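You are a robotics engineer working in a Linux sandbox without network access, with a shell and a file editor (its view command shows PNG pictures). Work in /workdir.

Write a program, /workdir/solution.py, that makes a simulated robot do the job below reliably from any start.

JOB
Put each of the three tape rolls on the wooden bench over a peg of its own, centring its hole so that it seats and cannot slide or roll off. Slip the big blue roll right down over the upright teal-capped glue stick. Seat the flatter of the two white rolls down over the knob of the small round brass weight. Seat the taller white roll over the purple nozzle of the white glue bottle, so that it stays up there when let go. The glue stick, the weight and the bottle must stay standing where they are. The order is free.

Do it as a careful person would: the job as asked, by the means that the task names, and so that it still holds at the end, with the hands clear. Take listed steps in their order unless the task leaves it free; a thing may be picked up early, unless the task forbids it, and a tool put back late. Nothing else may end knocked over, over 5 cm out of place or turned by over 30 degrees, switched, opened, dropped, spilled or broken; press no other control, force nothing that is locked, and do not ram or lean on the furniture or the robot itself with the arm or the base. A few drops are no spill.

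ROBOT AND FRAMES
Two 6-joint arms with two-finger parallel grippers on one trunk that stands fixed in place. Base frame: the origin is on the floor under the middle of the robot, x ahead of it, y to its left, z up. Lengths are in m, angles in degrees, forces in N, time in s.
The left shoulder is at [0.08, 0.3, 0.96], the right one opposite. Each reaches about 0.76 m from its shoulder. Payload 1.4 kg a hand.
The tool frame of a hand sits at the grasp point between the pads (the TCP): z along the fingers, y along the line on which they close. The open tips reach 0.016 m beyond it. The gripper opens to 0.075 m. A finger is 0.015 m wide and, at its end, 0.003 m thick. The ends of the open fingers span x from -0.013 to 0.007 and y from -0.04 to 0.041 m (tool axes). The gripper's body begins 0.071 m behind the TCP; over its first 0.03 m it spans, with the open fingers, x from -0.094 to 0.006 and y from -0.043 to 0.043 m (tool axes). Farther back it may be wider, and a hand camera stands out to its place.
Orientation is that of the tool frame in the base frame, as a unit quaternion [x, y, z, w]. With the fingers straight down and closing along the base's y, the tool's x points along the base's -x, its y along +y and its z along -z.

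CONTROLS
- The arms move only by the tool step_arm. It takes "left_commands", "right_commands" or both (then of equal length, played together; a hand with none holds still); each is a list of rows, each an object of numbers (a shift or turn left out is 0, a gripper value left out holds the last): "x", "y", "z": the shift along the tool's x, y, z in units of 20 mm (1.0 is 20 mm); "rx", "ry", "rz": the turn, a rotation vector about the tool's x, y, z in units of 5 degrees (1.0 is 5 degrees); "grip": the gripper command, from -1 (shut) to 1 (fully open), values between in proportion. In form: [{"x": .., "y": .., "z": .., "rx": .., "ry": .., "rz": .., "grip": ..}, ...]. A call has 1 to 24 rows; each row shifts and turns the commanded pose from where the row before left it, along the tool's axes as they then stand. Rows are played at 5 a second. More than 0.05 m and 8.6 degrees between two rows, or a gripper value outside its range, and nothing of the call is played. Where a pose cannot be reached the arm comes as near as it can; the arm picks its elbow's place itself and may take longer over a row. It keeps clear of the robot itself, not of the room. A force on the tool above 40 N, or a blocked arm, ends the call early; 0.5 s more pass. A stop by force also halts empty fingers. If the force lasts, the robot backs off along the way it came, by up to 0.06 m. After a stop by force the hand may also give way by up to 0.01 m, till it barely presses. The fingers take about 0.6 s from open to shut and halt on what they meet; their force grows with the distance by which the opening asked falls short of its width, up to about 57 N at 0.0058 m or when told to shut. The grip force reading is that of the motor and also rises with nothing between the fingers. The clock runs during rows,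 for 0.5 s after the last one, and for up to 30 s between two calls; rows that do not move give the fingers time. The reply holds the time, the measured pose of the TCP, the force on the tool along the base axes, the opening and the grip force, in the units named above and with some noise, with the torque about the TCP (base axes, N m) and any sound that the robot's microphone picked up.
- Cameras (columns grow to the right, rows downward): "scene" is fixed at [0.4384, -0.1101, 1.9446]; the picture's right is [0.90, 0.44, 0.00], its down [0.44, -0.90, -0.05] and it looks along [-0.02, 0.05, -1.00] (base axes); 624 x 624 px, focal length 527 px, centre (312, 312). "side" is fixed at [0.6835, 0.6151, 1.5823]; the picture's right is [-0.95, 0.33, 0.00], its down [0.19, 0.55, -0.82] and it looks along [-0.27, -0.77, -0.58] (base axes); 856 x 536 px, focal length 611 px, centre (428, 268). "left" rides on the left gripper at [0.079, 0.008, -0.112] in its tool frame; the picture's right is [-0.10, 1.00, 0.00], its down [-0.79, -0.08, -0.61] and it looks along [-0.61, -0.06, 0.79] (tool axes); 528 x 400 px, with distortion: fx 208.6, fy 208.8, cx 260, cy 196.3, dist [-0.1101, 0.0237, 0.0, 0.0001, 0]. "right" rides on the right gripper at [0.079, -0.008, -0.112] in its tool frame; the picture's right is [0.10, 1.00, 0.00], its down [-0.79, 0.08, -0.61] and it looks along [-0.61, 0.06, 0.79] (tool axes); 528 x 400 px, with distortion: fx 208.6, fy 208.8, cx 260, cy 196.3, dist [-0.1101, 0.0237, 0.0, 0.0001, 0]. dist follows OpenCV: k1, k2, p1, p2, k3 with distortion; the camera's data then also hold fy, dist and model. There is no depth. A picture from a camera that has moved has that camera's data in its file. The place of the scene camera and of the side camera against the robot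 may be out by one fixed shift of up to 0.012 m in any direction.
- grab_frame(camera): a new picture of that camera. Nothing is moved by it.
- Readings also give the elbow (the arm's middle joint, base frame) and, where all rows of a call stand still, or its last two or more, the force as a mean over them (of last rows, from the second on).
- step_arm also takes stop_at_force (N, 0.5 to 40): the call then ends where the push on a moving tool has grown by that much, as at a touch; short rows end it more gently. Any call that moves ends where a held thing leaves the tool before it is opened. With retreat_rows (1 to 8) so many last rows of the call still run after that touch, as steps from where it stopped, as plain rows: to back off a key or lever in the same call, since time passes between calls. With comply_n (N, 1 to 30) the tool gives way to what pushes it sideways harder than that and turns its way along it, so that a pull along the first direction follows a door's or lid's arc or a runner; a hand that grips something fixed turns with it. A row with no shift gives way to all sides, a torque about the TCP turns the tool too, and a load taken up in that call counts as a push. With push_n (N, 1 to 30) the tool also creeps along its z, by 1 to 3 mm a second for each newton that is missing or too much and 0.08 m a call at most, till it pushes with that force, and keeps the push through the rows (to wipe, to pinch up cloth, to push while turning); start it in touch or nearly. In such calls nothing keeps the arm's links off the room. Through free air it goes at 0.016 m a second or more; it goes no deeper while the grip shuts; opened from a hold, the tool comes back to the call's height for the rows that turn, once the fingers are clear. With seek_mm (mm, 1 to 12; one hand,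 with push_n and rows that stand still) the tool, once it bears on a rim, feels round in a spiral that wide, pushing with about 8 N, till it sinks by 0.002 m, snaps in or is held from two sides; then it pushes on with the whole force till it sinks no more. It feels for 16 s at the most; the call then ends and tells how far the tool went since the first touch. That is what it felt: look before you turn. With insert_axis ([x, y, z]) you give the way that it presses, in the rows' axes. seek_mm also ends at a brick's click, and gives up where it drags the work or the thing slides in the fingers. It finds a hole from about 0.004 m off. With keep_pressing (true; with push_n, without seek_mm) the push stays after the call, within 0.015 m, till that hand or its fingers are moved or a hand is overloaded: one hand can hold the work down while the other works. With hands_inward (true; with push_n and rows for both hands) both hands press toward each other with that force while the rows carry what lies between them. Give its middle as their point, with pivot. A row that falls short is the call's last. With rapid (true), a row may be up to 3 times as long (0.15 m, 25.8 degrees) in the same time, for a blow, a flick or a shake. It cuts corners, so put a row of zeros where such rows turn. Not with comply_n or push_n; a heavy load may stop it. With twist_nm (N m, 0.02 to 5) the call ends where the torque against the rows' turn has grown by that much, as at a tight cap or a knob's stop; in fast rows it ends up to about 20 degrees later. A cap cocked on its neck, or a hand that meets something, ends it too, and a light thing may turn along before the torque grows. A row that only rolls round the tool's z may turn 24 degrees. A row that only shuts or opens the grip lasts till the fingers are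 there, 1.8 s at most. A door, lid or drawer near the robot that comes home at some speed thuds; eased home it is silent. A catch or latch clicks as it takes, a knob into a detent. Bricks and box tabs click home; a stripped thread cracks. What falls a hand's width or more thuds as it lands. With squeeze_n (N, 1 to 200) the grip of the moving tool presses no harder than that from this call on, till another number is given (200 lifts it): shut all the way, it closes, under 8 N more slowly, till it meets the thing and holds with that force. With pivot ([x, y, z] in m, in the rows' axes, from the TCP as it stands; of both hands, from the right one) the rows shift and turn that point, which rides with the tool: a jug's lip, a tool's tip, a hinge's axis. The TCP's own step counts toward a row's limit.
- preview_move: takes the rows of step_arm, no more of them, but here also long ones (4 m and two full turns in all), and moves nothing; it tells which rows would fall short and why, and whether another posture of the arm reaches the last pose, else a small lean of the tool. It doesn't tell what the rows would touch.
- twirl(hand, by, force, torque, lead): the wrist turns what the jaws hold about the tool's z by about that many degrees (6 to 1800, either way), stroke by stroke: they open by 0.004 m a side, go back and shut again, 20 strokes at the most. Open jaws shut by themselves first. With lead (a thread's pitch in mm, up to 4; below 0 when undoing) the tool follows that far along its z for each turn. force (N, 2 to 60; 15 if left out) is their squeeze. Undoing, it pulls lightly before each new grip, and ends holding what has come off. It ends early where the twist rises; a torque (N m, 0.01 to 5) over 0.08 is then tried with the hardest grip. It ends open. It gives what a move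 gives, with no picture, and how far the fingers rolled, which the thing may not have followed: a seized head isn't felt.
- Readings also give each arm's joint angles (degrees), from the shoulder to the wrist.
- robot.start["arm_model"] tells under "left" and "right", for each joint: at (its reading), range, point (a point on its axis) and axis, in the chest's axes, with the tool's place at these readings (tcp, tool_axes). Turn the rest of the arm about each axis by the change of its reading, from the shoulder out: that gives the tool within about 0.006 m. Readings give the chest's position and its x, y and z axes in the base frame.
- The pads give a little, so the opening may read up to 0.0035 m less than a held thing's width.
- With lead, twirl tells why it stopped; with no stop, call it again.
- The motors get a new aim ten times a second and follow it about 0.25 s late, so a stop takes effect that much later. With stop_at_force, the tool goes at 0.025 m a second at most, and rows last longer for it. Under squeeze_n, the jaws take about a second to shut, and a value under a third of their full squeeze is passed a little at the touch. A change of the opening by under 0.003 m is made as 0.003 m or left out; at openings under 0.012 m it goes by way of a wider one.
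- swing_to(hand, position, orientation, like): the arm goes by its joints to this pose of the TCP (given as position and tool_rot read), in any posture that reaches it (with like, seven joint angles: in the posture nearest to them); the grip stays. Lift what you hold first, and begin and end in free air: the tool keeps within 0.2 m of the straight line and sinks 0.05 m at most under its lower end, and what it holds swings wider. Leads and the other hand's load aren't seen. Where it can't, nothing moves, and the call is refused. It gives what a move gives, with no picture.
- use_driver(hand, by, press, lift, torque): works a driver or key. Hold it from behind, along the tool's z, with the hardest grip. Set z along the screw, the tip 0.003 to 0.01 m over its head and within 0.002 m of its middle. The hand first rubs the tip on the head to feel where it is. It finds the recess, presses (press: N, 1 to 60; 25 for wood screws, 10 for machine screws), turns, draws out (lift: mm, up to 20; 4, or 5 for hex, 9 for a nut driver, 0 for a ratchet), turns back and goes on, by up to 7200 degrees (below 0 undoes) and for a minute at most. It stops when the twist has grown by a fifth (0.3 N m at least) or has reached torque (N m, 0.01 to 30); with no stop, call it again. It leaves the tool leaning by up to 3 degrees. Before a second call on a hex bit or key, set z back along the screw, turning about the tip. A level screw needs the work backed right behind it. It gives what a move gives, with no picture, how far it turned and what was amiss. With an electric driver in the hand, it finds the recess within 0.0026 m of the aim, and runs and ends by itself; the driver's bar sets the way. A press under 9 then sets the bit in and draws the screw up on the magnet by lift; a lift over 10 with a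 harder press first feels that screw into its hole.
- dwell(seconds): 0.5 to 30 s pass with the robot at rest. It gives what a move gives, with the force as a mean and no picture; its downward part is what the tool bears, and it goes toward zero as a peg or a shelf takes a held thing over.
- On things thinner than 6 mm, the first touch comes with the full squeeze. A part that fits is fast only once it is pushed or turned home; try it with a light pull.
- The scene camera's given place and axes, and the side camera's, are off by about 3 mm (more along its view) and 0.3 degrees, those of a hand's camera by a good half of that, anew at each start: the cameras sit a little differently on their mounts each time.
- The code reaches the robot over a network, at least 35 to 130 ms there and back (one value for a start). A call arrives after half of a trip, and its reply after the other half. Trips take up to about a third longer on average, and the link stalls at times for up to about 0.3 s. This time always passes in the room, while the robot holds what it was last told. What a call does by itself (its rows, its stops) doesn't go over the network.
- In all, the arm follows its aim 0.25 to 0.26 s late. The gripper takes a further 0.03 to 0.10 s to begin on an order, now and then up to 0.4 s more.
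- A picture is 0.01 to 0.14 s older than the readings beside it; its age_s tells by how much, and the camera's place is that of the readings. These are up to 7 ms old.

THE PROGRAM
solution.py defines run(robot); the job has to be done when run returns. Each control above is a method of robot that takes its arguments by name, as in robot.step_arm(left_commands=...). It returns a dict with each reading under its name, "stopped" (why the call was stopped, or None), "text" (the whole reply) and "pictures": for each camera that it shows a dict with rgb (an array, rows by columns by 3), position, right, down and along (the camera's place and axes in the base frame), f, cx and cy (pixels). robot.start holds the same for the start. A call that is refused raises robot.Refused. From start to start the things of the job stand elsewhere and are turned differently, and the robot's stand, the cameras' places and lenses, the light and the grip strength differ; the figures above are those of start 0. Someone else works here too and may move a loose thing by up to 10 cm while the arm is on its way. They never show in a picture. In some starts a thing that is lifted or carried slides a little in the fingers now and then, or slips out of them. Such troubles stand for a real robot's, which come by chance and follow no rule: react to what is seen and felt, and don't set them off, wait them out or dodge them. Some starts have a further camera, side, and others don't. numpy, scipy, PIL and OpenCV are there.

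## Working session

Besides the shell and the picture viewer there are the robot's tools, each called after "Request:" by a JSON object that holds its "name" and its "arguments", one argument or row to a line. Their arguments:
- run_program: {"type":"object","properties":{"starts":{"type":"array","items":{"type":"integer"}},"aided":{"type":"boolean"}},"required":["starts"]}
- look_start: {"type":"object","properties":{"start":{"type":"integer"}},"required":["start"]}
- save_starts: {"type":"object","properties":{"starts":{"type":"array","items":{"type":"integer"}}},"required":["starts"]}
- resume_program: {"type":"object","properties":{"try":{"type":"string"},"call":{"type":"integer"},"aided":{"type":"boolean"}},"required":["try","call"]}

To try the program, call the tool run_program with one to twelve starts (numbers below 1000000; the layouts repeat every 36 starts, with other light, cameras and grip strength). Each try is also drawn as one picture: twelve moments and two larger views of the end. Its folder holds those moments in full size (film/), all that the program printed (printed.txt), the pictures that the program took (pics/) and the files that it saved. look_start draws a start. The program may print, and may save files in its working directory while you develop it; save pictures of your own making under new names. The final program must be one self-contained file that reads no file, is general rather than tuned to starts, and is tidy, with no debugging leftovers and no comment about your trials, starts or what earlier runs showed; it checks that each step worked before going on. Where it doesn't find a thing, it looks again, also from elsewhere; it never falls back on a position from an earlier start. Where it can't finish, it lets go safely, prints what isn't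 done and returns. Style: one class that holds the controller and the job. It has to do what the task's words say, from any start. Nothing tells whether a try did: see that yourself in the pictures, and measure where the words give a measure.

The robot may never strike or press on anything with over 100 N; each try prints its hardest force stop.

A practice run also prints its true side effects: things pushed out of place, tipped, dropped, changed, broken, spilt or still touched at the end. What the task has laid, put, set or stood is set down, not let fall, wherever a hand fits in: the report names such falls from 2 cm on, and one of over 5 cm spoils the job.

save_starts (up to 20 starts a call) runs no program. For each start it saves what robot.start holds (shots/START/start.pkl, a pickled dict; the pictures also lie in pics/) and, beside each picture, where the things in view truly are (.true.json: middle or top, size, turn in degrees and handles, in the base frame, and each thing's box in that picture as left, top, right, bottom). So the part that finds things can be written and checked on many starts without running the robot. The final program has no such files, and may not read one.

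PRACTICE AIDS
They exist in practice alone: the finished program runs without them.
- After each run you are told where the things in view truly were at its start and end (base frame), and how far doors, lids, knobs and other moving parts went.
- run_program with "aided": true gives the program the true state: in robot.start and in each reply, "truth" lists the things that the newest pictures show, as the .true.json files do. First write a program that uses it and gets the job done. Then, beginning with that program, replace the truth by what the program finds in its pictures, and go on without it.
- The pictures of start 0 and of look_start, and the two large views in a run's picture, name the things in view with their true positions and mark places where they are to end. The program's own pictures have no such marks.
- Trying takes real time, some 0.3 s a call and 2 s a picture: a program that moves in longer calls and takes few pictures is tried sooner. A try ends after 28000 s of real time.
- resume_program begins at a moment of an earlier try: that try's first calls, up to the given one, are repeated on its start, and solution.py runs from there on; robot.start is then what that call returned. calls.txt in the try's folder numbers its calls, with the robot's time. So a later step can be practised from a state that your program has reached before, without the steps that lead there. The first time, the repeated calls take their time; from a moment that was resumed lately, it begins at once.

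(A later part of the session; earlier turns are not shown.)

View /workdir/v/a.png

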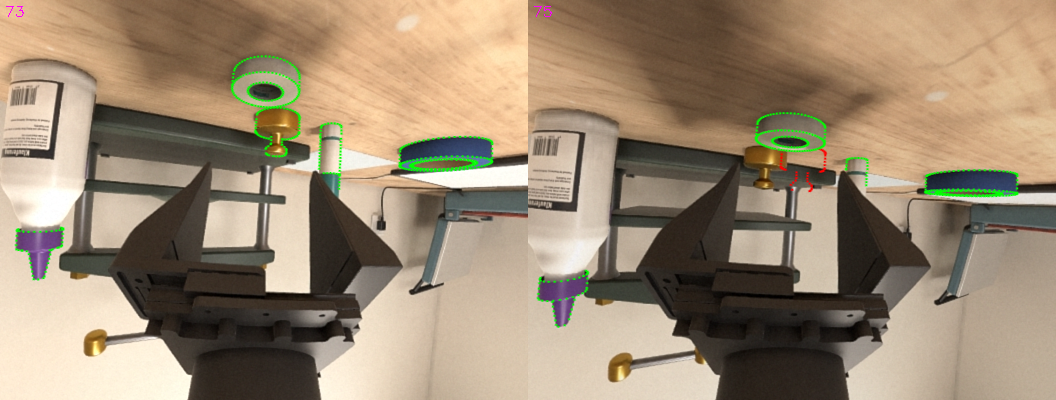

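```bash
cd /workdir && ls && wc -l src/*.py && cat src/a_head.py && cat build.py
```

```text
build.py
dev
mont.py
pics
reach.py
runs
shots
solution.py
src
src_v1
src_v2
start0
tab.py
v
  225 src/a_head.py
  351 src/b_vision.py
  153 src/c_arm.py
  757 src/d_job.py
 1486 total
"""Puts three tape rolls over their pegs: a glue stick, a brass weight and a glue bottle.

Rolls and pegs are round, so each is found by fitting the outline of its profile to a picture.
One Kalman filter holds their places together with the errors of the arms and the cameras.
A roll is gripped with the hand pitched forward as far as the reach to its peg asks, and is
lowered in short steps while the hand's camera watches both the roll and the peg.
"""
from functools import lru_cache, partial
from itertools import cycle, permutations, product
from types import SimpleNamespace as Record

import cv2
import numpy as np
from scipy.spatial.transform import Rotation

MM = 0.001
DEG = np.pi / 180
AHEAD, LEFT, UP = np.eye(3)
BENCH = 0.88
ARMS = ("left", "right")
PEG_OF = {"blue roll": "glue stick", "flat roll": "weight", "tall roll": "bottle"}
THINGS = ("blue roll", "weight", "glue stick", "bottle", "tall roll", "flat roll")

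SHARP, SMOOTH, FAINT = 1, 0, -1
SIDE, TOP = 0, 1


def in_metres(**lengths):
    return Record(**{name: length * MM for name, length in lengths.items()})


def round_shape(colour, roughness, profile, paint, columns, body=None):
    """A solid of revolution, given in mm as (radius, height) pairs and true to its roughness.

    profile: its section, with how each corner shows. paint: circles that bear its colour.
    columns: cylinders that enclose it. body: section of a part that only hides other things.
    """
    profile = np.array(profile, float) * [MM, MM, 1]
    solids = [profile] + ([np.array(body) * MM] if body else [])
    return Record(colour=colour, profile=profile, solids=solids, columns=np.array(columns) * MM,
                  paint=np.array(paint) * [MM, MM, 1], radius=profile[:, 0].max(),
                  height=profile[:, 1].max(), roughness=roughness * MM)


SHAPES = {
    "blue roll": round_shape(
        "blue", 1.2,
        [(38, 0, SHARP), (55.9, 0, SHARP), (55.9, 24.8, SHARP), (41.1, 24.9, SHARP),
         (38, 24.9, SHARP), (38, 0, SHARP)],
        paint=[(48, 25, TOP), (56, 12, SIDE)], columns=[(56, 25)]),
    "flat roll": round_shape(
        "white", 0.7,
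        [(12.5, 0, FAINT), (25.9, 0, SHARP), (26, 11.7, SHARP), (13.8, 11.8, SHARP),
         (12.5, 11.8, FAINT), (12.5, 0, FAINT)],
        paint=[(20, 12, TOP), (26, 6, SIDE)], columns=[(26, 12.5)]),
    "tall roll": round_shape(
        "white", 0.7,
        [(12.4, 0, FAINT), (24.4, 0, SHARP), (24.7, 24.3, SHARP), (13, 24.4, SHARP),
         (12.4, 24.4, FAINT), (12.4, 0, FAINT)],
        paint=[(19, 24.6, TOP), (25, 7, SIDE), (25, 18, SIDE)], columns=[(25, 25)]),
    "weight": round_shape(
        "brass", 0.4,
        [(0, 0, SMOOTH), (24.4, 0, SMOOTH), (24.4, 1.6, SMOOTH), (24.6, 17.8, SMOOTH),
         (23.8, 18.9, SMOOTH), (6.4, 22.4, SMOOTH), (6, 31.9, SMOOTH), (11.5, 36.9, SMOOTH),
         (11.9, 40.2, SMOOTH), (11.2, 42.2, SMOOTH), (10, 43.1, SMOOTH), (0, 44, SMOOTH)],
        paint=[(17, 20.5, TOP), (6, 43.7, TOP), (24.6, 10, SIDE), (11.9, 39, SIDE)],
        columns=[(25, 21), (12, 44)]),
    "glue stick": round_shape(
        "teal", 0.4,
        [(0, 0, SMOOTH), (12, 0, SMOOTH), (12.6, 11.8, SMOOTH), (12.1, 14.2, SMOOTH),
         (12.2, 59.1, SHARP), (12.4, 94.1, SMOOTH), (10.7, 96, SMOOTH), (9.2, 96.6, SMOOTH),
         (0, 96.8, SMOOTH)],
        paint=[(7, 97, TOP), (12.4, 68, SIDE), (12.5, 85, SIDE)], columns=[(12.5, 97)]),
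    "bottle": round_shape(
        "purple", 0.4,
        [(0, 133, SMOOTH), (14.4, 132.9, SHARP), (14.3, 147.7, SMOOTH), (7.3, 150.4, SMOOTH),
         (3.3, 174.5, SMOOTH), (0, 175, SMOOTH)],
        paint=[(9, 150, TOP), (14.5, 140, SIDE), (5.6, 162, SIDE)],
        columns=[(33, 110), (24, 125), (15, 150), (7, 175)],
        body=[(0, 0), (32, 0), (32, 103), (13, 128), (13, 132), (0, 132)]),
}

# The screw press as boxes about its middle: half depth, half width, height.
PRESS = np.array([(112, 175, 24), (103, 140, 100), (28, 172, 245), (20, 152, 360)]) * MM
PRESS_TO_BENCH_EDGE = 0.455

# A finger in the tool frame: z, its two edges along x, and its thickness there.
FINGER = np.array([(16, -4, 6, 3), (5, -15, 7, 5), (-7, -26, 8, 7.5), (-21, -38, 9, 11.5),
                   (-38, -52, 10, 17), (-54, -95, 11, 22), (-66, -95, 12, 22)]) * MM
# The corners of a fingertip's outline, as the hand's camera sees it.
FINGERTIP = np.array([(-26.4, 0.9, -7.1), (-15.1, 0.2, 4.9), (-4.7, 0.3, 16.2), (5.5, 0.4, 16.2),
                      (5.7, 2.8, 16.5), (6, 4.8, 4.9), (4.9, 7.6, -7.2)]) * MM
FULL_OPENING = 0.075
PAD = np.array([1, 0, 10]) * MM
SQUEEZE = 25

# How each roll is handled, in mm. width: what the fingers close on; tip: height of their tips
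# over its underside; approach, release: the openings; seat: its height on the peg; top: how far
# the peg stands out over that; ledge: the radius that it rests on; play: its room round the peg.
HANDLING = {
    "blue roll": in_metres(width=19, tip=5, approach=42, release=27,
                           seat=0, top=97, ledge=56, play=25),
    "flat roll": in_metres(width=51, tip=2, approach=70, release=66,
                           seat=21, top=23.5, ledge=13, play=0.6),
    "tall roll": in_metres(width=48, tip=5, approach=70, release=66,
                           seat=150, top=25, ledge=14, play=5),
}
# Where the pads may pinch a roll, beyond and beside its axis: the blue one by its wall.
PINCHES = {"blue roll": np.array([(6, 45.5), (6, -45.5)]) * MM,
           "flat roll": np.array([(0, 0), (-7, 0)]) * MM,
           "tall roll": np.zeros((1, 2))}
ENTRY_LEAN = {"blue roll": 0, "flat roll": 7 * DEG, "tall roll": 0}
LEAN_PER_HEIGHT = 0.13 * DEG / MM
HEADROOM = 0.02
COST_LIMIT = 200

SHOULDER = {"left": np.array([0.06, 0.3, 0.96]), "right": np.array([0.06, -0.3, 0.96])}
JOINT_AXES = (UP, LEFT, LEFT, LEFT, AHEAD, UP)
LINKS = np.array([(20, 0, 0), (0, 0, 264), (0, 0, 252.24), (0, 0, 74), (0, 0, 0),
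                  (44, 0, 166.3)]) * MM
JOINT_LIMITS = np.array([(-140, 140), (-86, 116), (9, 159), (-72, 99), (-86, 86),
                         (-116, 116)]) * DEG
JOINT_SLACK = np.array([0.22, 0.78, 0.55, 0.42, 0.28, 0.22]) * DEG
LEAST_STEP = np.array([0.05, 0.05, 0.07, 0.1, 0.2, 0.4]) * DEG

# What the filter estimates, with the standard deviations that it starts from.
CAMERA_ERRORS = {"shift": [8 * MM] * 3, "turn": [0.3 * DEG] * 3}
ARM_ERRORS = {"shift": np.array([1.5, 1.5, 2.8]) * MM, "turn": [0.25 * DEG] * 3,
              "base": [10 * MM] * 3, "joints": np.array([0.7, 0.9, 0.9, 3.5, 2.5, 2.5]) * DEG,
              "sag": np.array([0, 2, 2, 4, 0, 0]) * DEG,
              "wobble": np.array([0.1, 0.1, 0.2, 0.2, 0.15, 0.15]) * DEG, "drift": [0.5 * MM] * 3}


# ---------------------------------------------------------------- geometry

def norm(v):
    return np.linalg.norm(v, axis=-1)


def unit(v):
    return v / np.maximum(norm(v), 1e-12)[..., None]


def turn(vector):
    matrices = Rotation.from_rotvec(np.reshape(vector, (-1, 3))).as_matrix()
    return matrices.reshape(*np.shape(vector), 3)


def turn_about(axis, angles):
    return turn(np.multiply.outer(angles, axis))


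def turn_of(matrix):
    return Rotation.from_matrix(matrix).as_rotvec()


def tilt_to(axis):
    """The shortest rotation that takes the vertical to this axis."""
    return turn(unit(np.cross(UP, axis)) * tilt_of(axis))


def tilt_of(axis):
    return np.arccos(np.clip(axis[2], -1, 1))


def pose(position=(0, 0, 0), rotation=np.eye(3)):
    shape = np.broadcast_shapes(np.shape(position)[:-1], np.shape(rotation)[:-2])
    frames = np.tile(np.eye(4), (*shape, 1, 1))
    frames[..., :3, :3], frames[..., :3, 3] = rotation, position
    return frames


def swivel(axis, angles):
    return pose(rotation=turn_about(axis, angles))


def transform(frames, points):
    return points @ np.swapaxes(frames[..., :3, :3], -1, -2) + frames[..., None, :3, 3]


def straight_path(start, end, stride):
    """Poses from start to end, at most a stride apart and closer together near the ends."""
    shift, twist = (end - start)[:3, 3], turn_of(end[:3, :3] @ start[:3, :3].T)
    count = int(1.5 * max(norm(shift) / stride, norm(twist) / (5 * DEG))) + 1
    share = np.arange(1, count + 1)[:, None] / count
    share = share * share * (3 - 2 * share)
    return pose(start[:3, 3] + share * shift, turn(share * twist) @ start[:3, :3])


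def circle(radius, height, count):
    a = np.linspace(0, 2 * np.pi, count, endpoint=False)
    return np.stack([radius * np.cos(a), radius * np.sin(a), np.full(count, height)], 1)


def grid(*axes):
    return np.stack(np.meshgrid(*axes, indexing="ij"), -1).reshape(-1, len(axes))


def placed(name, foot, axis=UP):
    """A thing at a pose: the middle of its underside and the direction of its axis."""
    return Record(name=name, shape=SHAPES[name], foot=np.array(foot, float), axis=np.array(axis))


def hides(thing, eye, points):
    """Which of the points the thing hides from the eye."""
    frame = tilt_to(thing.axis)
    start = (points - thing.foot) @ frame
    ray = unit(eye - points) @ frame
    hit = np.zeros(len(points), bool)
    for solid in thing.shape.solids:
        r0, z0 = solid[:-1, 0], solid[:-1, 1]
        dr, dz = np.diff(solid[:, 0]), np.diff(solid[:, 1])
        dz = np.where(np.abs(dz) < 1e-5, 1e-5, dz)
        radius, slope = r0 + dr / dz * (start[:, 2:] - z0), dr / dz * ray[:, 2:]
        a = (ray[:, :2] ** 2).sum(1)[:, None] - slope ** 2
        b = (ray[:, :2] * start[:, :2]).sum(1)[:, None] - radius * slope
        root = b * b - a * ((start[:, :2] ** 2).sum(1)[:, None] - radius ** 2)
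        for sign in (-1, 1):
            t = (sign * np.sqrt(np.maximum(root, 0)) - b) / np.where(a == 0, 1e-12, a)
            share = (start[:, 2:] + t * ray[:, 2:] - z0) / dz
            hit |= ((root > 0) & (t > 0.6 * MM) & (t < norm(eye - points)[:, None])
                    & (share >= 0) & (share <= 1)).any(1)
    return hit


import sys
parts=[open('/workdir/src/'+n).read().strip('\n') for n in ('a_head.py','b_vision.py','c_arm.py','d_job.py')]
s='\n\n\n'.join(parts)+'\n'
open('/workdir/dev/core.py','w').write(s)
if 'final' not in sys.argv:
    s+='\n\n'+open('/workdir/dev/footer.py').read()
    for a in sys.argv[1:]: s+='\n\n'+open('/workdir/dev/'+a).read()
open('/workdir/solution.py','w').write(s)
```

```bash
cd /workdir && cat src/b_vision.py
```

```text
# ---------------------------------------------------------------- pictures

def make_view(picture):
    u, _, vt = np.linalg.svd(np.array([picture[k] for k in ("right", "down", "along")], float).T)
    dist = picture.get("dist")
    rgb = np.ascontiguousarray(picture["rgb"], np.uint8)
    return Record(rgb=rgb, eye=np.array(picture["position"], float), axes=u @ vt,
                  focal=np.array([picture["f"], picture.get("fy", picture["f"])], float),
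                  centre=np.array([picture["cx"], picture["cy"]], float) - 0.5,
                  dist=np.zeros(5) if dist is None else np.array(dist, float),
                  covered=np.zeros(rgb.shape[:2], np.uint8))


def distort(view, xy):
    k1, k2, p1, p2, k3 = view.dist
    x, y = xy[..., 0], xy[..., 1]
    r2 = x * x + y * y
    gain = 1 + r2 * (k1 + r2 * (k2 + r2 * k3))
    bent = [x * gain + 2 * p1 * x * y + p2 * (r2 + 2 * x * x),
            y * gain + 2 * p2 * x * y + p1 * (r2 + 2 * y * y)]
    return np.stack(bent, -1) * view.focal + view.centre


def undistort(view, pixels):
    xy = (pixels - view.centre) / view.focal
    for _ in range(25):
        xy = xy + 0.8 * (pixels - distort(view, xy)) / view.focal
    return xy


def project(view, points):
    local = (points - view.eye) @ view.axes
    return distort(view, np.clip(local[..., :2] / np.maximum(local[..., 2:], 1e-4), -3, 3))


def in_camera(view, point, covariance):
    return (point - view.eye) @ view.axes, view.axes.T @ covariance @ view.axes


def pixel_values(image, pixels):
    index = np.rint(pixels).astype(int)
    return image[index[..., 1].clip(0, image.shape[0] - 1),
                 index[..., 0].clip(0, image.shape[1] - 1)]


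def in_sight(view, points, others=()):
    """Which points lie in the picture, hidden neither by the robot nor by the other things."""
    pixels = project(view, points)
    seen = ((pixels > 3) & (pixels < np.array(view.covered.shape[::-1]) - 4)).all(-1)
    seen &= pixel_values(view.covered, pixels) == 0
    for other in others:
        seen &= ~hides(other, view.eye, points)
    return seen


def wood_colour(view, things):
    """The colour of the bench top in this picture, if enough of it shows."""
    points = grid(np.arange(0.42, 0.68, 0.01), np.arange(-0.25, 0.3, 0.01), [BENCH])
    colours = pixel_values(view.rgb, project(view, points[in_sight(view, points, things)]))
    colours = colours[colours[:, 0] < 250]
    return np.median(colours, axis=0) + 1.0 if len(colours) > 60 else None


def analyse(view, wood):
    """Adds maps of colour and of edge strength to a view; the bench sets the white balance."""
    def above(value, low, high):
        return np.clip((value - low) / (high - low), 0, 1)

    image = view.rgb.astype(np.float32)
    view.lab = cv2.GaussianBlur(cv2.cvtColor(image / 255, cv2.COLOR_RGB2Lab), (0, 0), 0.6)
    view.lab *= np.float32([1, 1.5, 1.5])
    image = cv2.GaussianBlur(image, (0, 0), 0.7)
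    r, g, b = cv2.split(image * np.float32(1 if wood is None else [200, 165, 135] / wood) + 4)
    view.colours = {
        "blue": above(b / r, 1.25, 1.5) * above(b / g, 1.15, 1.3) * above(g / r, 0.95, 1.1),
        "teal": above(g / r, 1.2, 1.45) * above(b / r, 1.1, 1.3) * above(g / b, 0.8, 0.9),
        "purple": above(b / g, 1.2, 1.45) * above(r / g, 1.05, 1.2),
        "brass": above(g / b, 1.45, 1.75) * above(r / g, 0.95, 1.05),
        "green": above(g / r, 0.95, 1.03) * above(g / b, 1.0, 1.08) * above(-r, -140, -115),
        "white": above(b / r, 0.71, 0.77) * above(r / b, 0.8, 0.9) * above(g, 75, 105),
    }
    dx, dy = (cv2.Sobel(view.lab, -1, *order) / 8 for order in ((1, 0), (0, 1)))
    slopes = [norm(dx * np.float32(np.cos(a)) + dy * np.float32(np.sin(a)))
              for a in np.arange(8) * np.pi / 8]
    view.edges = np.stack([cv2.GaussianBlur(s / (s + 4), (0, 0), 0.6) for s in slopes])


def straight_edges(view):
    """The straight edges in a view, each as the rays (camera axes) to its two ends."""
    height, width = view.covered.shape
    cx, cy = view.centre
    span = undistort(view, np.array([[0, cy], [width - 1, cy], [cx, 0], [cx, height - 1]]))
    low, high, step = span.min(0), span.max(0), 1 / (1.3 * view.focal[0])
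    plane = np.stack(np.meshgrid(*(np.arange(low[i], high[i], step) for i in (0, 1))), -1)
    grey = cv2.remap(cv2.cvtColor(view.rgb, cv2.COLOR_RGB2GRAY), np.float32(distort(view, plane)),
                     None, cv2.INTER_CUBIC, borderMode=cv2.BORDER_REPLICATE)
    ends = cv2.createLineSegmentDetector().detect(grey)[0]
    ends = np.zeros((0, 2, 2)) if ends is None else ends.reshape(-1, 2, 2).astype(float)
    ends = ends[norm(ends[:, 0] - ends[:, 1]) > 16] * step + low
    share = np.linspace(0.1, 0.9, 5)[:, None]
    along = distort(view, ends[:, :1] * share + ends[:, 1:] * (1 - share))
    ends = ends[pixel_values(view.covered, along).mean(1) < 0.3]
    return unit(np.concatenate([ends, np.ones((len(ends), 2, 1))], -1))


def room_axes(view):
    """The directions along which the furniture's edges run, from an overhead view."""
    rays = straight_edges(view) @ view.axes.T
    run = np.diff(rays[..., :2] / rays[..., 2:], axis=1)[:, 0]
    tried = np.arange(-45, 45, 0.1) * DEG
    miss = (np.arctan2(run[:, 1], run[:, 0]) - tried[:, None] + 45 * DEG) % (90 * DEG) - 45 * DEG
    return turn_about(UP, tried[(np.exp(-(miss / DEG) ** 2) @ norm(run)).argmax()])


def square_to_room(view, room, doubt):
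    """The turn of the camera that lines its straight edges up with the room, and its covariance."""
    ends = straight_edges(view)
    normal, middle = np.cross(ends[:, 0], ends[:, 1]), unit(ends.sum(1))
    noise = np.hypot(0.002, 1.2 / (norm(normal) * view.focal[0]) ** 1.5)
    rows, axes, prior = np.arange(len(ends)), view.axes, np.eye(3) / (5 * DEG) ** 2
    for slack in np.r_[np.geomspace(max(doubt, 0.5 * DEG), 0.15 * DEG, 14), 0, 0, 0]:
        planes = unit(normal) @ axes.T
        lever = np.sqrt(np.maximum(1 - (middle @ axes.T @ room) ** 2, 1e-4))
        misses = planes @ room / lever
        nearest = np.abs(misses).argmin(1)
        miss, lever = misses[rows, nearest], lever[rows, nearest]
        slope = np.cross(planes, room.T[nearest]) / lever[:, None]
        sigma = np.hypot(noise, slack)
        weight = (lever > 0.2) / (sigma * (1 + (miss / sigma / 2) ** 2)) ** 2
        information = (slope.T * weight) @ slope + prior
        pull = slope.T @ (weight * miss) + prior @ turn_of(axes @ view.axes.T)
        axes = turn(-np.linalg.solve(information, pull)) @ axes
    if (np.abs(miss) < 3 * noise).sum() < 20:
        return None
    return turn_of(axes @ view.axes.T), 4 * np.linalg.inv(information)


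def outline(view, thing):
    """Points and tangents along the thing's silhouette and sharp edges, as the view sees them."""
    profile, frame = thing.shape.profile, tilt_to(thing.axis)
    eye = (view.eye - thing.foot) @ frame
    out, bearing = max(np.hypot(eye[0], eye[1]), 1e-6), np.arctan2(eye[1], eye[0])
    distance = norm(eye - profile[:, 1].mean() * UP)
    spacing = 1.5 * max(distance, 0.08) / view.focal[0]
    sides = np.diff(profile[:, :2], axis=0)
    normals = unit(sides[:, ::-1] * [1, -1])
    points, tangents = [], []
    for i, (r, z, kind) in enumerate(profile[:-1]):
        if r > 0 and kind != FAINT:
            ring = circle(r, z, max(8, int(2 * np.pi * r / spacing)))
            toward = np.stack([ring[:, :2] @ eye[:2] / r - r, eye[2] - ring[:, 2]]) / distance
            before, after = normals[[i - 1, i]] @ toward > 0.035
            ring = ring[before | after if kind == SHARP else before != after]
            points.append(ring)
            tangents.append(np.cross(UP, ring) / r)
        if normals[i, 0] > 0.3:
            cosine = (r - normals[i, 1] / normals[i, 0] * (eye[2] - z)) / out
            count = round(norm(sides[i]) * out / distance / spacing)
            if abs(cosine) < 1 and count:
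                section = profile[i, :2] + np.outer((np.arange(count) + 0.5) / count, sides[i])
                for a in bearing + np.arccos(cosine) * np.array([-1, 1]):
                    plane = np.array([[np.cos(a), np.sin(a), 0], UP])
                    points.append(section @ plane)
                    tangents.append(np.tile(unit(sides[i]) @ plane, (count, 1)))
    points = np.concatenate(points) @ frame.T + thing.foot
    shown = ~hides(thing, view.eye, points)
    return points[shown], np.concatenate(tangents)[shown] @ frame.T


def picture_normals(view, points, tangents):
    along = unit(project(view, points + 0.1 * MM * tangents) - project(view, points))
    return along[:, ::-1] * [1, -1]


def crossing_rates(view, points, normals):
    """By how many pixels the points move along their normals for a shift along each axis."""
    motion = project(view, points + 1e-5 * np.eye(3)[:, None]) - project(view, points)
    return (motion * normals).sum(-1).T / 1e-5


def visible_outline(view, thing, others):
    """The outline's points in sight, their normals in the picture, and their share of it."""
    points, tangents = outline(view, thing)
    seen = in_sight(view, points, others)
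    share = seen.sum() / max(len(seen), 1)
    return points[seen], picture_normals(view, points[seen], tangents[seen]), share


def visible_paint(view, thing, others):
    """Points that show the thing's colour: those on its top and sides that face the camera."""
    frame, paint = tilt_to(thing.axis), thing.shape.paint
    points = np.concatenate([circle(r, z, 20) for r, z, _ in paint]) @ frame.T + thing.foot
    normals = np.concatenate([circle(TOP - face, face, 20) for face in paint[:, 2]])
    points = points[(normals @ frame.T * unit(view.eye - points)).sum(1) > 0.4]
    return points[in_sight(view, points, [thing, *others])]


def nearest_edges(view, pixels, normals, reach):
    """How far along each normal the picture has an edge (pixels), its strength and its weight."""
    steps = np.arange(-round(2 * reach) - 2, round(2 * reach) + 3) / 2
    lines = pixels[:, None] + normals[:, None] * steps[:, None]
    across = (normals[:, ::-1] * [1, -1])[:, None]
    shades = sum(cv2.remap(view.lab, np.float32(lines + k * across), None, cv2.INTER_CUBIC,
                           borderMode=cv2.BORDER_REPLICATE) for k in (-1, 0, 1)) / 3
    slope, steps = norm(shades[:, 2:] - shades[:, :-2]), steps[2:-2]
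    before, at, after = slope[:, :-2], slope[:, 1:-1], slope[:, 2:]
    merit = np.where((at >= before) & (at > after), at * np.exp(-(steps / reach) ** 2), 0)
    best = np.arange(len(pixels)), merit.argmax(1)
    bend = np.minimum(before[best] - 2 * at[best] + after[best], -1e-6)
    miss = steps[best[1]] + np.clip(0.25 * (before[best] - after[best]) / bend, -0.5, 0.5)
    strength = at[best] * (merit[best] > 0)
    return miss, strength, (np.minimum(strength / 6, 1) / (1 + (3 * miss / reach) ** 2) / 0.4) ** 2


def find_fingers(view, tool, opening):
    """Where the hand's own picture shows its grasp point, and the covariance. None if unclear."""
    corners = (FINGERTIP + opening / 2 * LEFT) * np.array([[[1, 1, 1]], [[1, -1, 1]]])
    starts, sides = corners[:, :-1], np.diff(corners, axis=1)
    points = transform(tool, np.linspace(starts + sides / 8, starts + sides * 7 / 8, 4))
    tangents = np.broadcast_to(unit(sides) @ tool[:3, :3].T, points.shape)
    points, shift = points.reshape(-1, 3), np.zeros(3)
    normals = picture_normals(view, points, tangents.reshape(-1, 3))
    slope = crossing_rates(view, points, normals)
    for reach in (7, 7, 5, 4, 3, 2, 1.5, 1.5):
        miss, strength, weight = nearest_edges(view, project(view, points + shift), normals, reach)
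        covariance = np.linalg.inv((slope.T * weight) @ slope + np.eye(3) / MM ** 2)
        shift += covariance @ slope.T @ (weight * miss)
    if np.mean((np.abs(miss) < 0.6) & (strength > 3)) < 0.7:
        return None
    ray = unit(tool[:3, 3] - view.eye)
    return tool[:3, 3] + shift, covariance + (0.05 * np.eye(3) + 4 * np.outer(ray, ray)) * MM ** 2


def rough_fit(view, thing, spread, others):
    """Shifts the thing, within the covariance spread, to where edges and colour agree best."""
    points, normals, _ = visible_outline(view, thing, others)
    if len(points) < 12:
        return thing
    points, normals = (a[::1 + len(points) // 120] for a in (points, normals))
    motion = crossing_rates(view, points, normals)
    root = 3.3 * np.linalg.cholesky(spread)
    squares, directions = np.linalg.eigh(root.T @ motion.T @ motion @ root / len(points))
    counts = np.minimum(np.sqrt(np.maximum(squares, 0)) / 0.8 + 0.5, [3, 18, 24]).astype(int)
    trials = grid(*(np.arange(-n, n + 1) / max(n, 1) for n in counts))
    trials = trials[norm(trials) <= 1.01]
    shifts = (trials @ (root @ directions).T)[:, None]
    slant = np.rint(np.arctan2(normals[:, 1], normals[:, 0]) * 8 / np.pi).astype(int) % 8
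    moved = project(view, points + shifts)
    merit = sum(pixel_values(view.edges[k], moved[:, slant == k]).sum(1) for k in range(8))
    merit = merit / len(points) - 0.04 * norm(trials) ** 2
    paint = visible_paint(view, thing, others)
    if len(paint):
        colour = view.colours[thing.shape.colour]
        merit += 0.4 * pixel_values(colour, project(view, paint + shifts)).mean(1)
    return placed(thing.name, thing.foot + shifts[merit.argmax(), 0], thing.axis)


def fit(view, guess, spread, others=(), tilt_doubt=1e-4):
    """Fits a thing's outline to the picture near a guess. None if too little of it is in sight.

    The result also has its covariance, the share of its outline in sight, the share of that
    which lies on edges (support), how well its colour matches, and whether it counts as found.
    """
    thing = rough_fit(view, guess, spread, others)
    start = thing.foot
    prior = np.eye(5) / tilt_doubt ** 2
    prior[:3, :3] = np.linalg.inv(4 * spread + np.eye(3) * (2 * MM) ** 2)
    for reach in (4, 3.3, 2.7, 2, 2, 2):
        points, normals, share = visible_outline(view, thing, others)
        if len(points) < 16 or share < 0.2:
            return None
        ray = points.mean(0) - view.eye
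        pixel = norm(ray) / view.focal[0]
        leeway = max(thing.shape.roughness / pixel, 0.75)
        miss, strength, weight = nearest_edges(view, project(view, points), normals, reach * leeway)
        slope, hinges = crossing_rates(view, points, normals), tilt_to(thing.axis)[:, :2]
        slope = np.hstack([slope, np.cross(points - thing.foot, slope) @ hinges])
        covariance = np.linalg.inv((slope.T * weight) @ slope + prior)
        gone = np.r_[thing.foot - start, np.cross(guess.axis, thing.axis) @ hinges]
        step = covariance @ (slope.T @ (weight * miss) - prior @ gone)
        thing = placed(thing.name, thing.foot + step[:3], turn(hinges @ step[3:]) @ thing.axis)
    paint = project(view, visible_paint(view, thing, others))
    colours = pixel_values(view.colours[thing.shape.colour], paint)
    size_doubt = np.hypot(0.15 * pixel, 0.8 * thing.shape.roughness)
    thing.covariance = (covariance[:3, :3] + np.eye(3) * (0.2 * pixel) ** 2
                        + np.outer(ray, ray) * (size_doubt / thing.shape.radius) ** 2)
    thing.share = share
    thing.support = np.mean((np.abs(miss) < leeway) * np.clip(strength - 1, 0, 1))
    thing.match = colours.mean() if len(colours) else 0.0
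    chance = (9 - 6 * thing.match) * leeway / len(points)
    thing.found = thing.support > 0.65 - 0.03 * thing.match + chance
    return thing


def fits_askew(view, guess, others):
    """The good fits of a roll that may lean on something, or lie on top of it."""
    shape, fits = guess.shape, []
    ray = guess.foot + guess.axis * shape.height / 2 - view.eye
    spread = np.diag([7 * MM, 7 * MM, 5 * MM]) ** 2
    for tilt, count, height in ((0, 1, 0), (0, 1, 0.02), (15, 6, 0), (32, 10, 0)):
        middle = BENCH + height + shape.height / 2 + shape.radius * np.sin(tilt * DEG)
        middle = view.eye + ray * np.clip((middle - view.eye[2]) / ray[2], 0.8, 1.2)
        for axis in circle(np.sin(tilt * DEG), np.cos(tilt * DEG), count):
            start = placed(guess.name, middle - axis * shape.height / 2, axis)
            fits.append(fit(view, start, spread, others, 8 * DEG))
    return [f for f in fits if f and f.support > 0.76 and f.share > 0.6]


def search(view, name):
    """Places on the bench where a thing's colour shows in about its form, best first."""
    shape = SHAPES[name]
    colour = view.colours[shape.colour] * (view.covered == 0)
    colour[[0, -1]], colour[:, [0, -1]] = 0, 0
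    feet = grid(np.arange(0.3, 0.95, 0.004), np.arange(-0.5, 0.6, 0.004), [BENCH])
    radius, level, _ = shape.paint[0]
    for count, least in ((4, 0.2), (16, 0.45)):
        merit = pixel_values(colour, project(view, feet[:, None] + circle(radius, level, count)))
        feet, merit = feet[merit.mean(1) > least], merit.mean(1)[merit.mean(1) > least]
    blanks = [circle(shape.radius + 8 * MM, level, 16)]
    if name in PEG_OF:
        blanks.append(circle(0.6 * shape.profile[0, 0], level, 8))
    for blank in blanks:
        merit = merit - 0.6 * pixel_values(colour, project(view, feet[:, None] + blank)).mean(1)
    guesses = []
    while len(feet) and merit.max() > 0.2 and len(guesses) < 8:
        foot = feet[merit.argmax()]
        guesses.append(placed(name, foot))
        apart = norm(feet - foot) > 0.025
        feet, merit = feet[apart], merit[apart]
    return guesses


def find_press(view, room):
    """The middle of the screw press, from the front of its dark green base. None if unseen."""
    step = 2 * MM
    xs, ys = np.arange(0.45, 1.1, step), np.arange(-0.6, 0.6, step)
    points = grid(xs, ys, [BENCH]) @ room.T
    seen = in_sight(view, points).reshape(len(xs), len(ys))
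    pixels = project(view, points).reshape(len(xs), len(ys), 2)
    green = np.float32((2 * pixel_values(view.colours["green"], pixels) - 1) * seen)
    light = np.where(seen, np.log(pixel_values(view.lab, pixels)[..., 0] + 40), np.nan)
    ahead, across = np.float32(np.nan_to_num(np.gradient(light)))
    rim = 15
    area, front, sides = np.zeros((3, rim + 35, round(2 * PRESS[0, 1] / step) + 1), np.float32)
    area[:rim], area[rim:], front[rim], sides[rim:, 0], sides[rim:, -1] = -1, 1, -100, -100, 100
    merit = sum(cv2.matchTemplate(image, pattern, cv2.TM_CCORR)
                for image, pattern in ((green, area), (ahead, front), (across, sides)))
    i, j = np.unravel_index(merit.argmax(), merit.shape)
    if merit[i, j] < 0.3 * area.size:
        return None
    return room @ [xs[i + rim] + PRESS[0, 0], ys[j] + PRESS[0, 1], BENCH]
```

```bash
cd /workdir && cat src/c_arm.py
```

```text
# ---------------------------------------------------------------- arms

def link_frames(arm, joints):
    """The frame at the end of each link; the last is the tool's."""
    frames = [pose(SHOULDER[arm])]
    for i, (axis, link) in enumerate(zip(JOINT_AXES, LINKS)):
        frames.append(frames[-1] @ swivel(axis, joints[..., i]) @ pose(link))
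    return np.stack(frames[1:])


def solve_joints(arm, tool):
    """The joint angles for a tool pose, elbow up. Out of reach, it stops at its limit."""
    wrist = tool[..., :3, 3] - tool[..., :3, :3] @ LINKS[5] - SHOULDER[arm]
    yaw = np.arctan2(wrist[..., 1], wrist[..., 0])
    local = turn_about(UP, -yaw) @ tool[..., :3, :3]
    slope = np.arctan2(local[..., 0, 2], local[..., 2, 2]) % (2 * np.pi)
    offset, upper, fore, last = norm(LINKS[:4])
    out = norm(wrist[..., :2]) - offset - last * np.sin(slope)
    up = wrist[..., 2] - last * np.cos(slope)
    cosine = (out ** 2 + up ** 2 - upper ** 2 - fore ** 2) / (2 * upper * fore)
    elbow = np.arccos(np.clip(cosine, -1, np.cos(JOINT_LIMITS[2, 0])))
    shoulder = np.arctan2(out, up) - np.arctan2(fore * np.sin(elbow), upper + fore * np.cos(elbow))
    return np.stack([yaw, shoulder, elbow, slope - shoulder - elbow,
                     -np.arcsin(np.clip(local[..., 1, 2], -1, 1)),
                     np.arctan2(local[..., 1, 0], local[..., 1, 1])], -1)


def joint_margins(joints):
    return np.minimum(joints - JOINT_LIMITS[:, 0], JOINT_LIMITS[:, 1] - joints)


def overhangs(arm, joints):
    """How far out the tool is from each joint: the joints sag in proportion."""
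    ends = link_frames(arm, joints)[..., :2, 3]
    return np.moveaxis(norm(np.roll(ends, 1, axis=0) - ends[-1]), 0, -1)


def hand_parts(opening, mount):
    """The hand as a list of convex parts in the tool frame, each as points with a radius."""
    finger = np.array([(x, opening / 2 + y, z)
                       for z, far, near, thickness in np.r_[FINGER, (FINGER[1:] + FINGER[:-1]) / 2]
                       for x in np.linspace(far, near, int((near - far) / 0.014) + 2)
                       for y in (0, thickness)])
    body = grid(np.linspace(-94, 6, 8), np.linspace(-43, 43, 7), [-71, -88]) * MM
    rails = grid(np.linspace(-94, -20, 6), np.linspace(-36, 36, 6), [-58, -71]) * MM
    motor = np.linspace((-44, 0, -110), (-44, 0, -170), 4) * MM
    bracket = np.linspace(mount[:3, 3] - 20 * MM * mount[:3, 2], motor[1], 9)
    camera = transform(mount, grid([-16, 0, 16], [-13, 13], [-27, -12, 3]) * MM)
    return [(finger, 0), (finger * [1, -1, 1], 0), (np.r_[body, rails], 0), (motor, 0.034),
            (bracket, 0.013), (camera, 0)]


def arm_parts(frames, opening, mount):
    """The whole arm as such parts, given the frames of its links."""
    upper = np.linspace(-LINKS[1], 0, 7)
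    fore = np.linspace(-LINKS[2] - 0.04 * AHEAD, 0, 7)
    wrist = np.array([(0, 0, -74), (0, 0, -37), (0, 0, 0), (-60, 0, 0), (-55, 0, -50)]) * MM
    links = [(1, upper, 0.045), (2, fore, 0.045), (3, wrist, 0.04)]
    links += [(5, points, radius) for points, radius in hand_parts(opening, mount)]
    return [(transform(frames[i], points), radius) for i, points, radius in links]


def rim_points(name):
    shape = SHAPES[name]
    return np.r_[circle(shape.radius, 0, 24), circle(shape.radius, shape.height, 24)]


def block_distance(side, top):
    """The signed distance to the nearest of some blocks, from those to their sides and tops."""
    outside = np.sqrt(np.maximum(side, 0) ** 2 + np.maximum(top, 0) ** 2)
    return (outside + np.minimum(np.maximum(side, top), 0)).min(0)


def before_bench(press, points):
    return (press[:3, 3] - points) @ press[:3, 0] - PRESS_TO_BENCH_EDGE


def press_distance(press, points):
    u, v, w = ((points - press[:3, 3]) @ press[:3, :3]).T
    depth, width, height = PRESS.T[..., None]
    return block_distance(np.maximum(np.abs(u) - depth, np.abs(v) - width), w - height)


def thing_distance(thing, points):
    x, y, z = (points - thing.foot).T
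    radius, height = thing.shape.columns.T[..., None]
    height = height + radius * norm(thing.axis[:2])
    return block_distance(np.sqrt(x * x + y * y) - radius, z - height)


def clearances(parts, things, press):
    """The gap of each part to the bench, to the press and to each thing: [..., part, obstacle].

    Wide gaps are only roughly measured.
    """
    obstacles = [partial(press_distance, press)] + [partial(thing_distance, t) for t in things]
    table = []
    for points, radius in parts:
        clouds = points.reshape(-1, *points.shape[-2:])
        spans = norm(clouds[0] - clouds[0, :, None]).max(1)
        gaps = [np.maximum(clouds[..., 2] - BENCH, before_bench(press, clouds)).min(1)]
        for distance in obstacles:
            gap = distance(clouds[:, spans.argmin()]) - spans.min()
            near = gap - radius < 0.03
            gap[near] = distance(clouds[near].reshape(-1, 3)).reshape(-1, len(spans)).min(1)
            gaps.append(gap)
        table.append(np.stack(gaps, -1).reshape(*points.shape[:-2], -1) - radius)
    return np.stack(table, -2)


def crowding(gaps):
    """A cost that grows as parts come near to obstacles."""
    costs = 6 * np.exp(-np.maximum(gaps, 0) / (4 * MM)) - 25 * np.minimum(gaps, 0) / MM
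    return costs.sum((-1, -2))


def grasps_of(roll, pitches, pinch):
    """Tool poses in the roll's frame, with the fingers pitched forward from straight down."""
    handling, frames = HANDLING[roll], swivel(LEFT, np.pi - pitches)
    tip = frames[:, 2, :3] @ ([FINGER[0, 2], 0, FINGER[0, 0]] - PAD)
    pads = np.outer(handling.tip - tip, UP) + [*pinch, 0]
    return pose(pads) @ frames @ pose(-PAD)


def straight_down():
    return pose(np.outer([0, 0.015, 0.035, 0.06], UP))


def descent(roll, heights):
    """The roll's poses at these heights over its seat.

    Higher up it leans back, which keeps it in reach, and a close fit goes on near side first.
    """
    entering = np.clip(heights / (HANDLING[roll].top - 5 * MM), 0, 1)
    leans = LEAN_PER_HEIGHT * heights + ENTRY_LEAN[roll] * entering
    return pose(np.multiply.outer(heights, UP), turn_about(LEFT, -leans))


def slanted(radius, leans):
    """Poses of a roll that leans back by these angles and rests on its edge at this radius."""
    return pose(np.outer(radius * np.abs(np.sin(leans)), UP), turn_about(LEFT, -leans))


def cover(view, parts, margin):
    """Marks the pixels that these parts of the robot may take up."""
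    for points, radius in parts:
        depth = (points - view.eye) @ view.axes[:, 2]
        ahead = depth > radius + 0.02
        if ahead.any():
            hull = cv2.convexHull(np.int32(np.rint(project(view, points[ahead]))))
            width = 2 * (radius + margin) * view.focal[0] / depth[ahead].mean()
            cv2.fillConvexPoly(view.covered, hull, 1)
            cv2.polylines(view.covered, [hull], True, 1, int(width) + 1)
```

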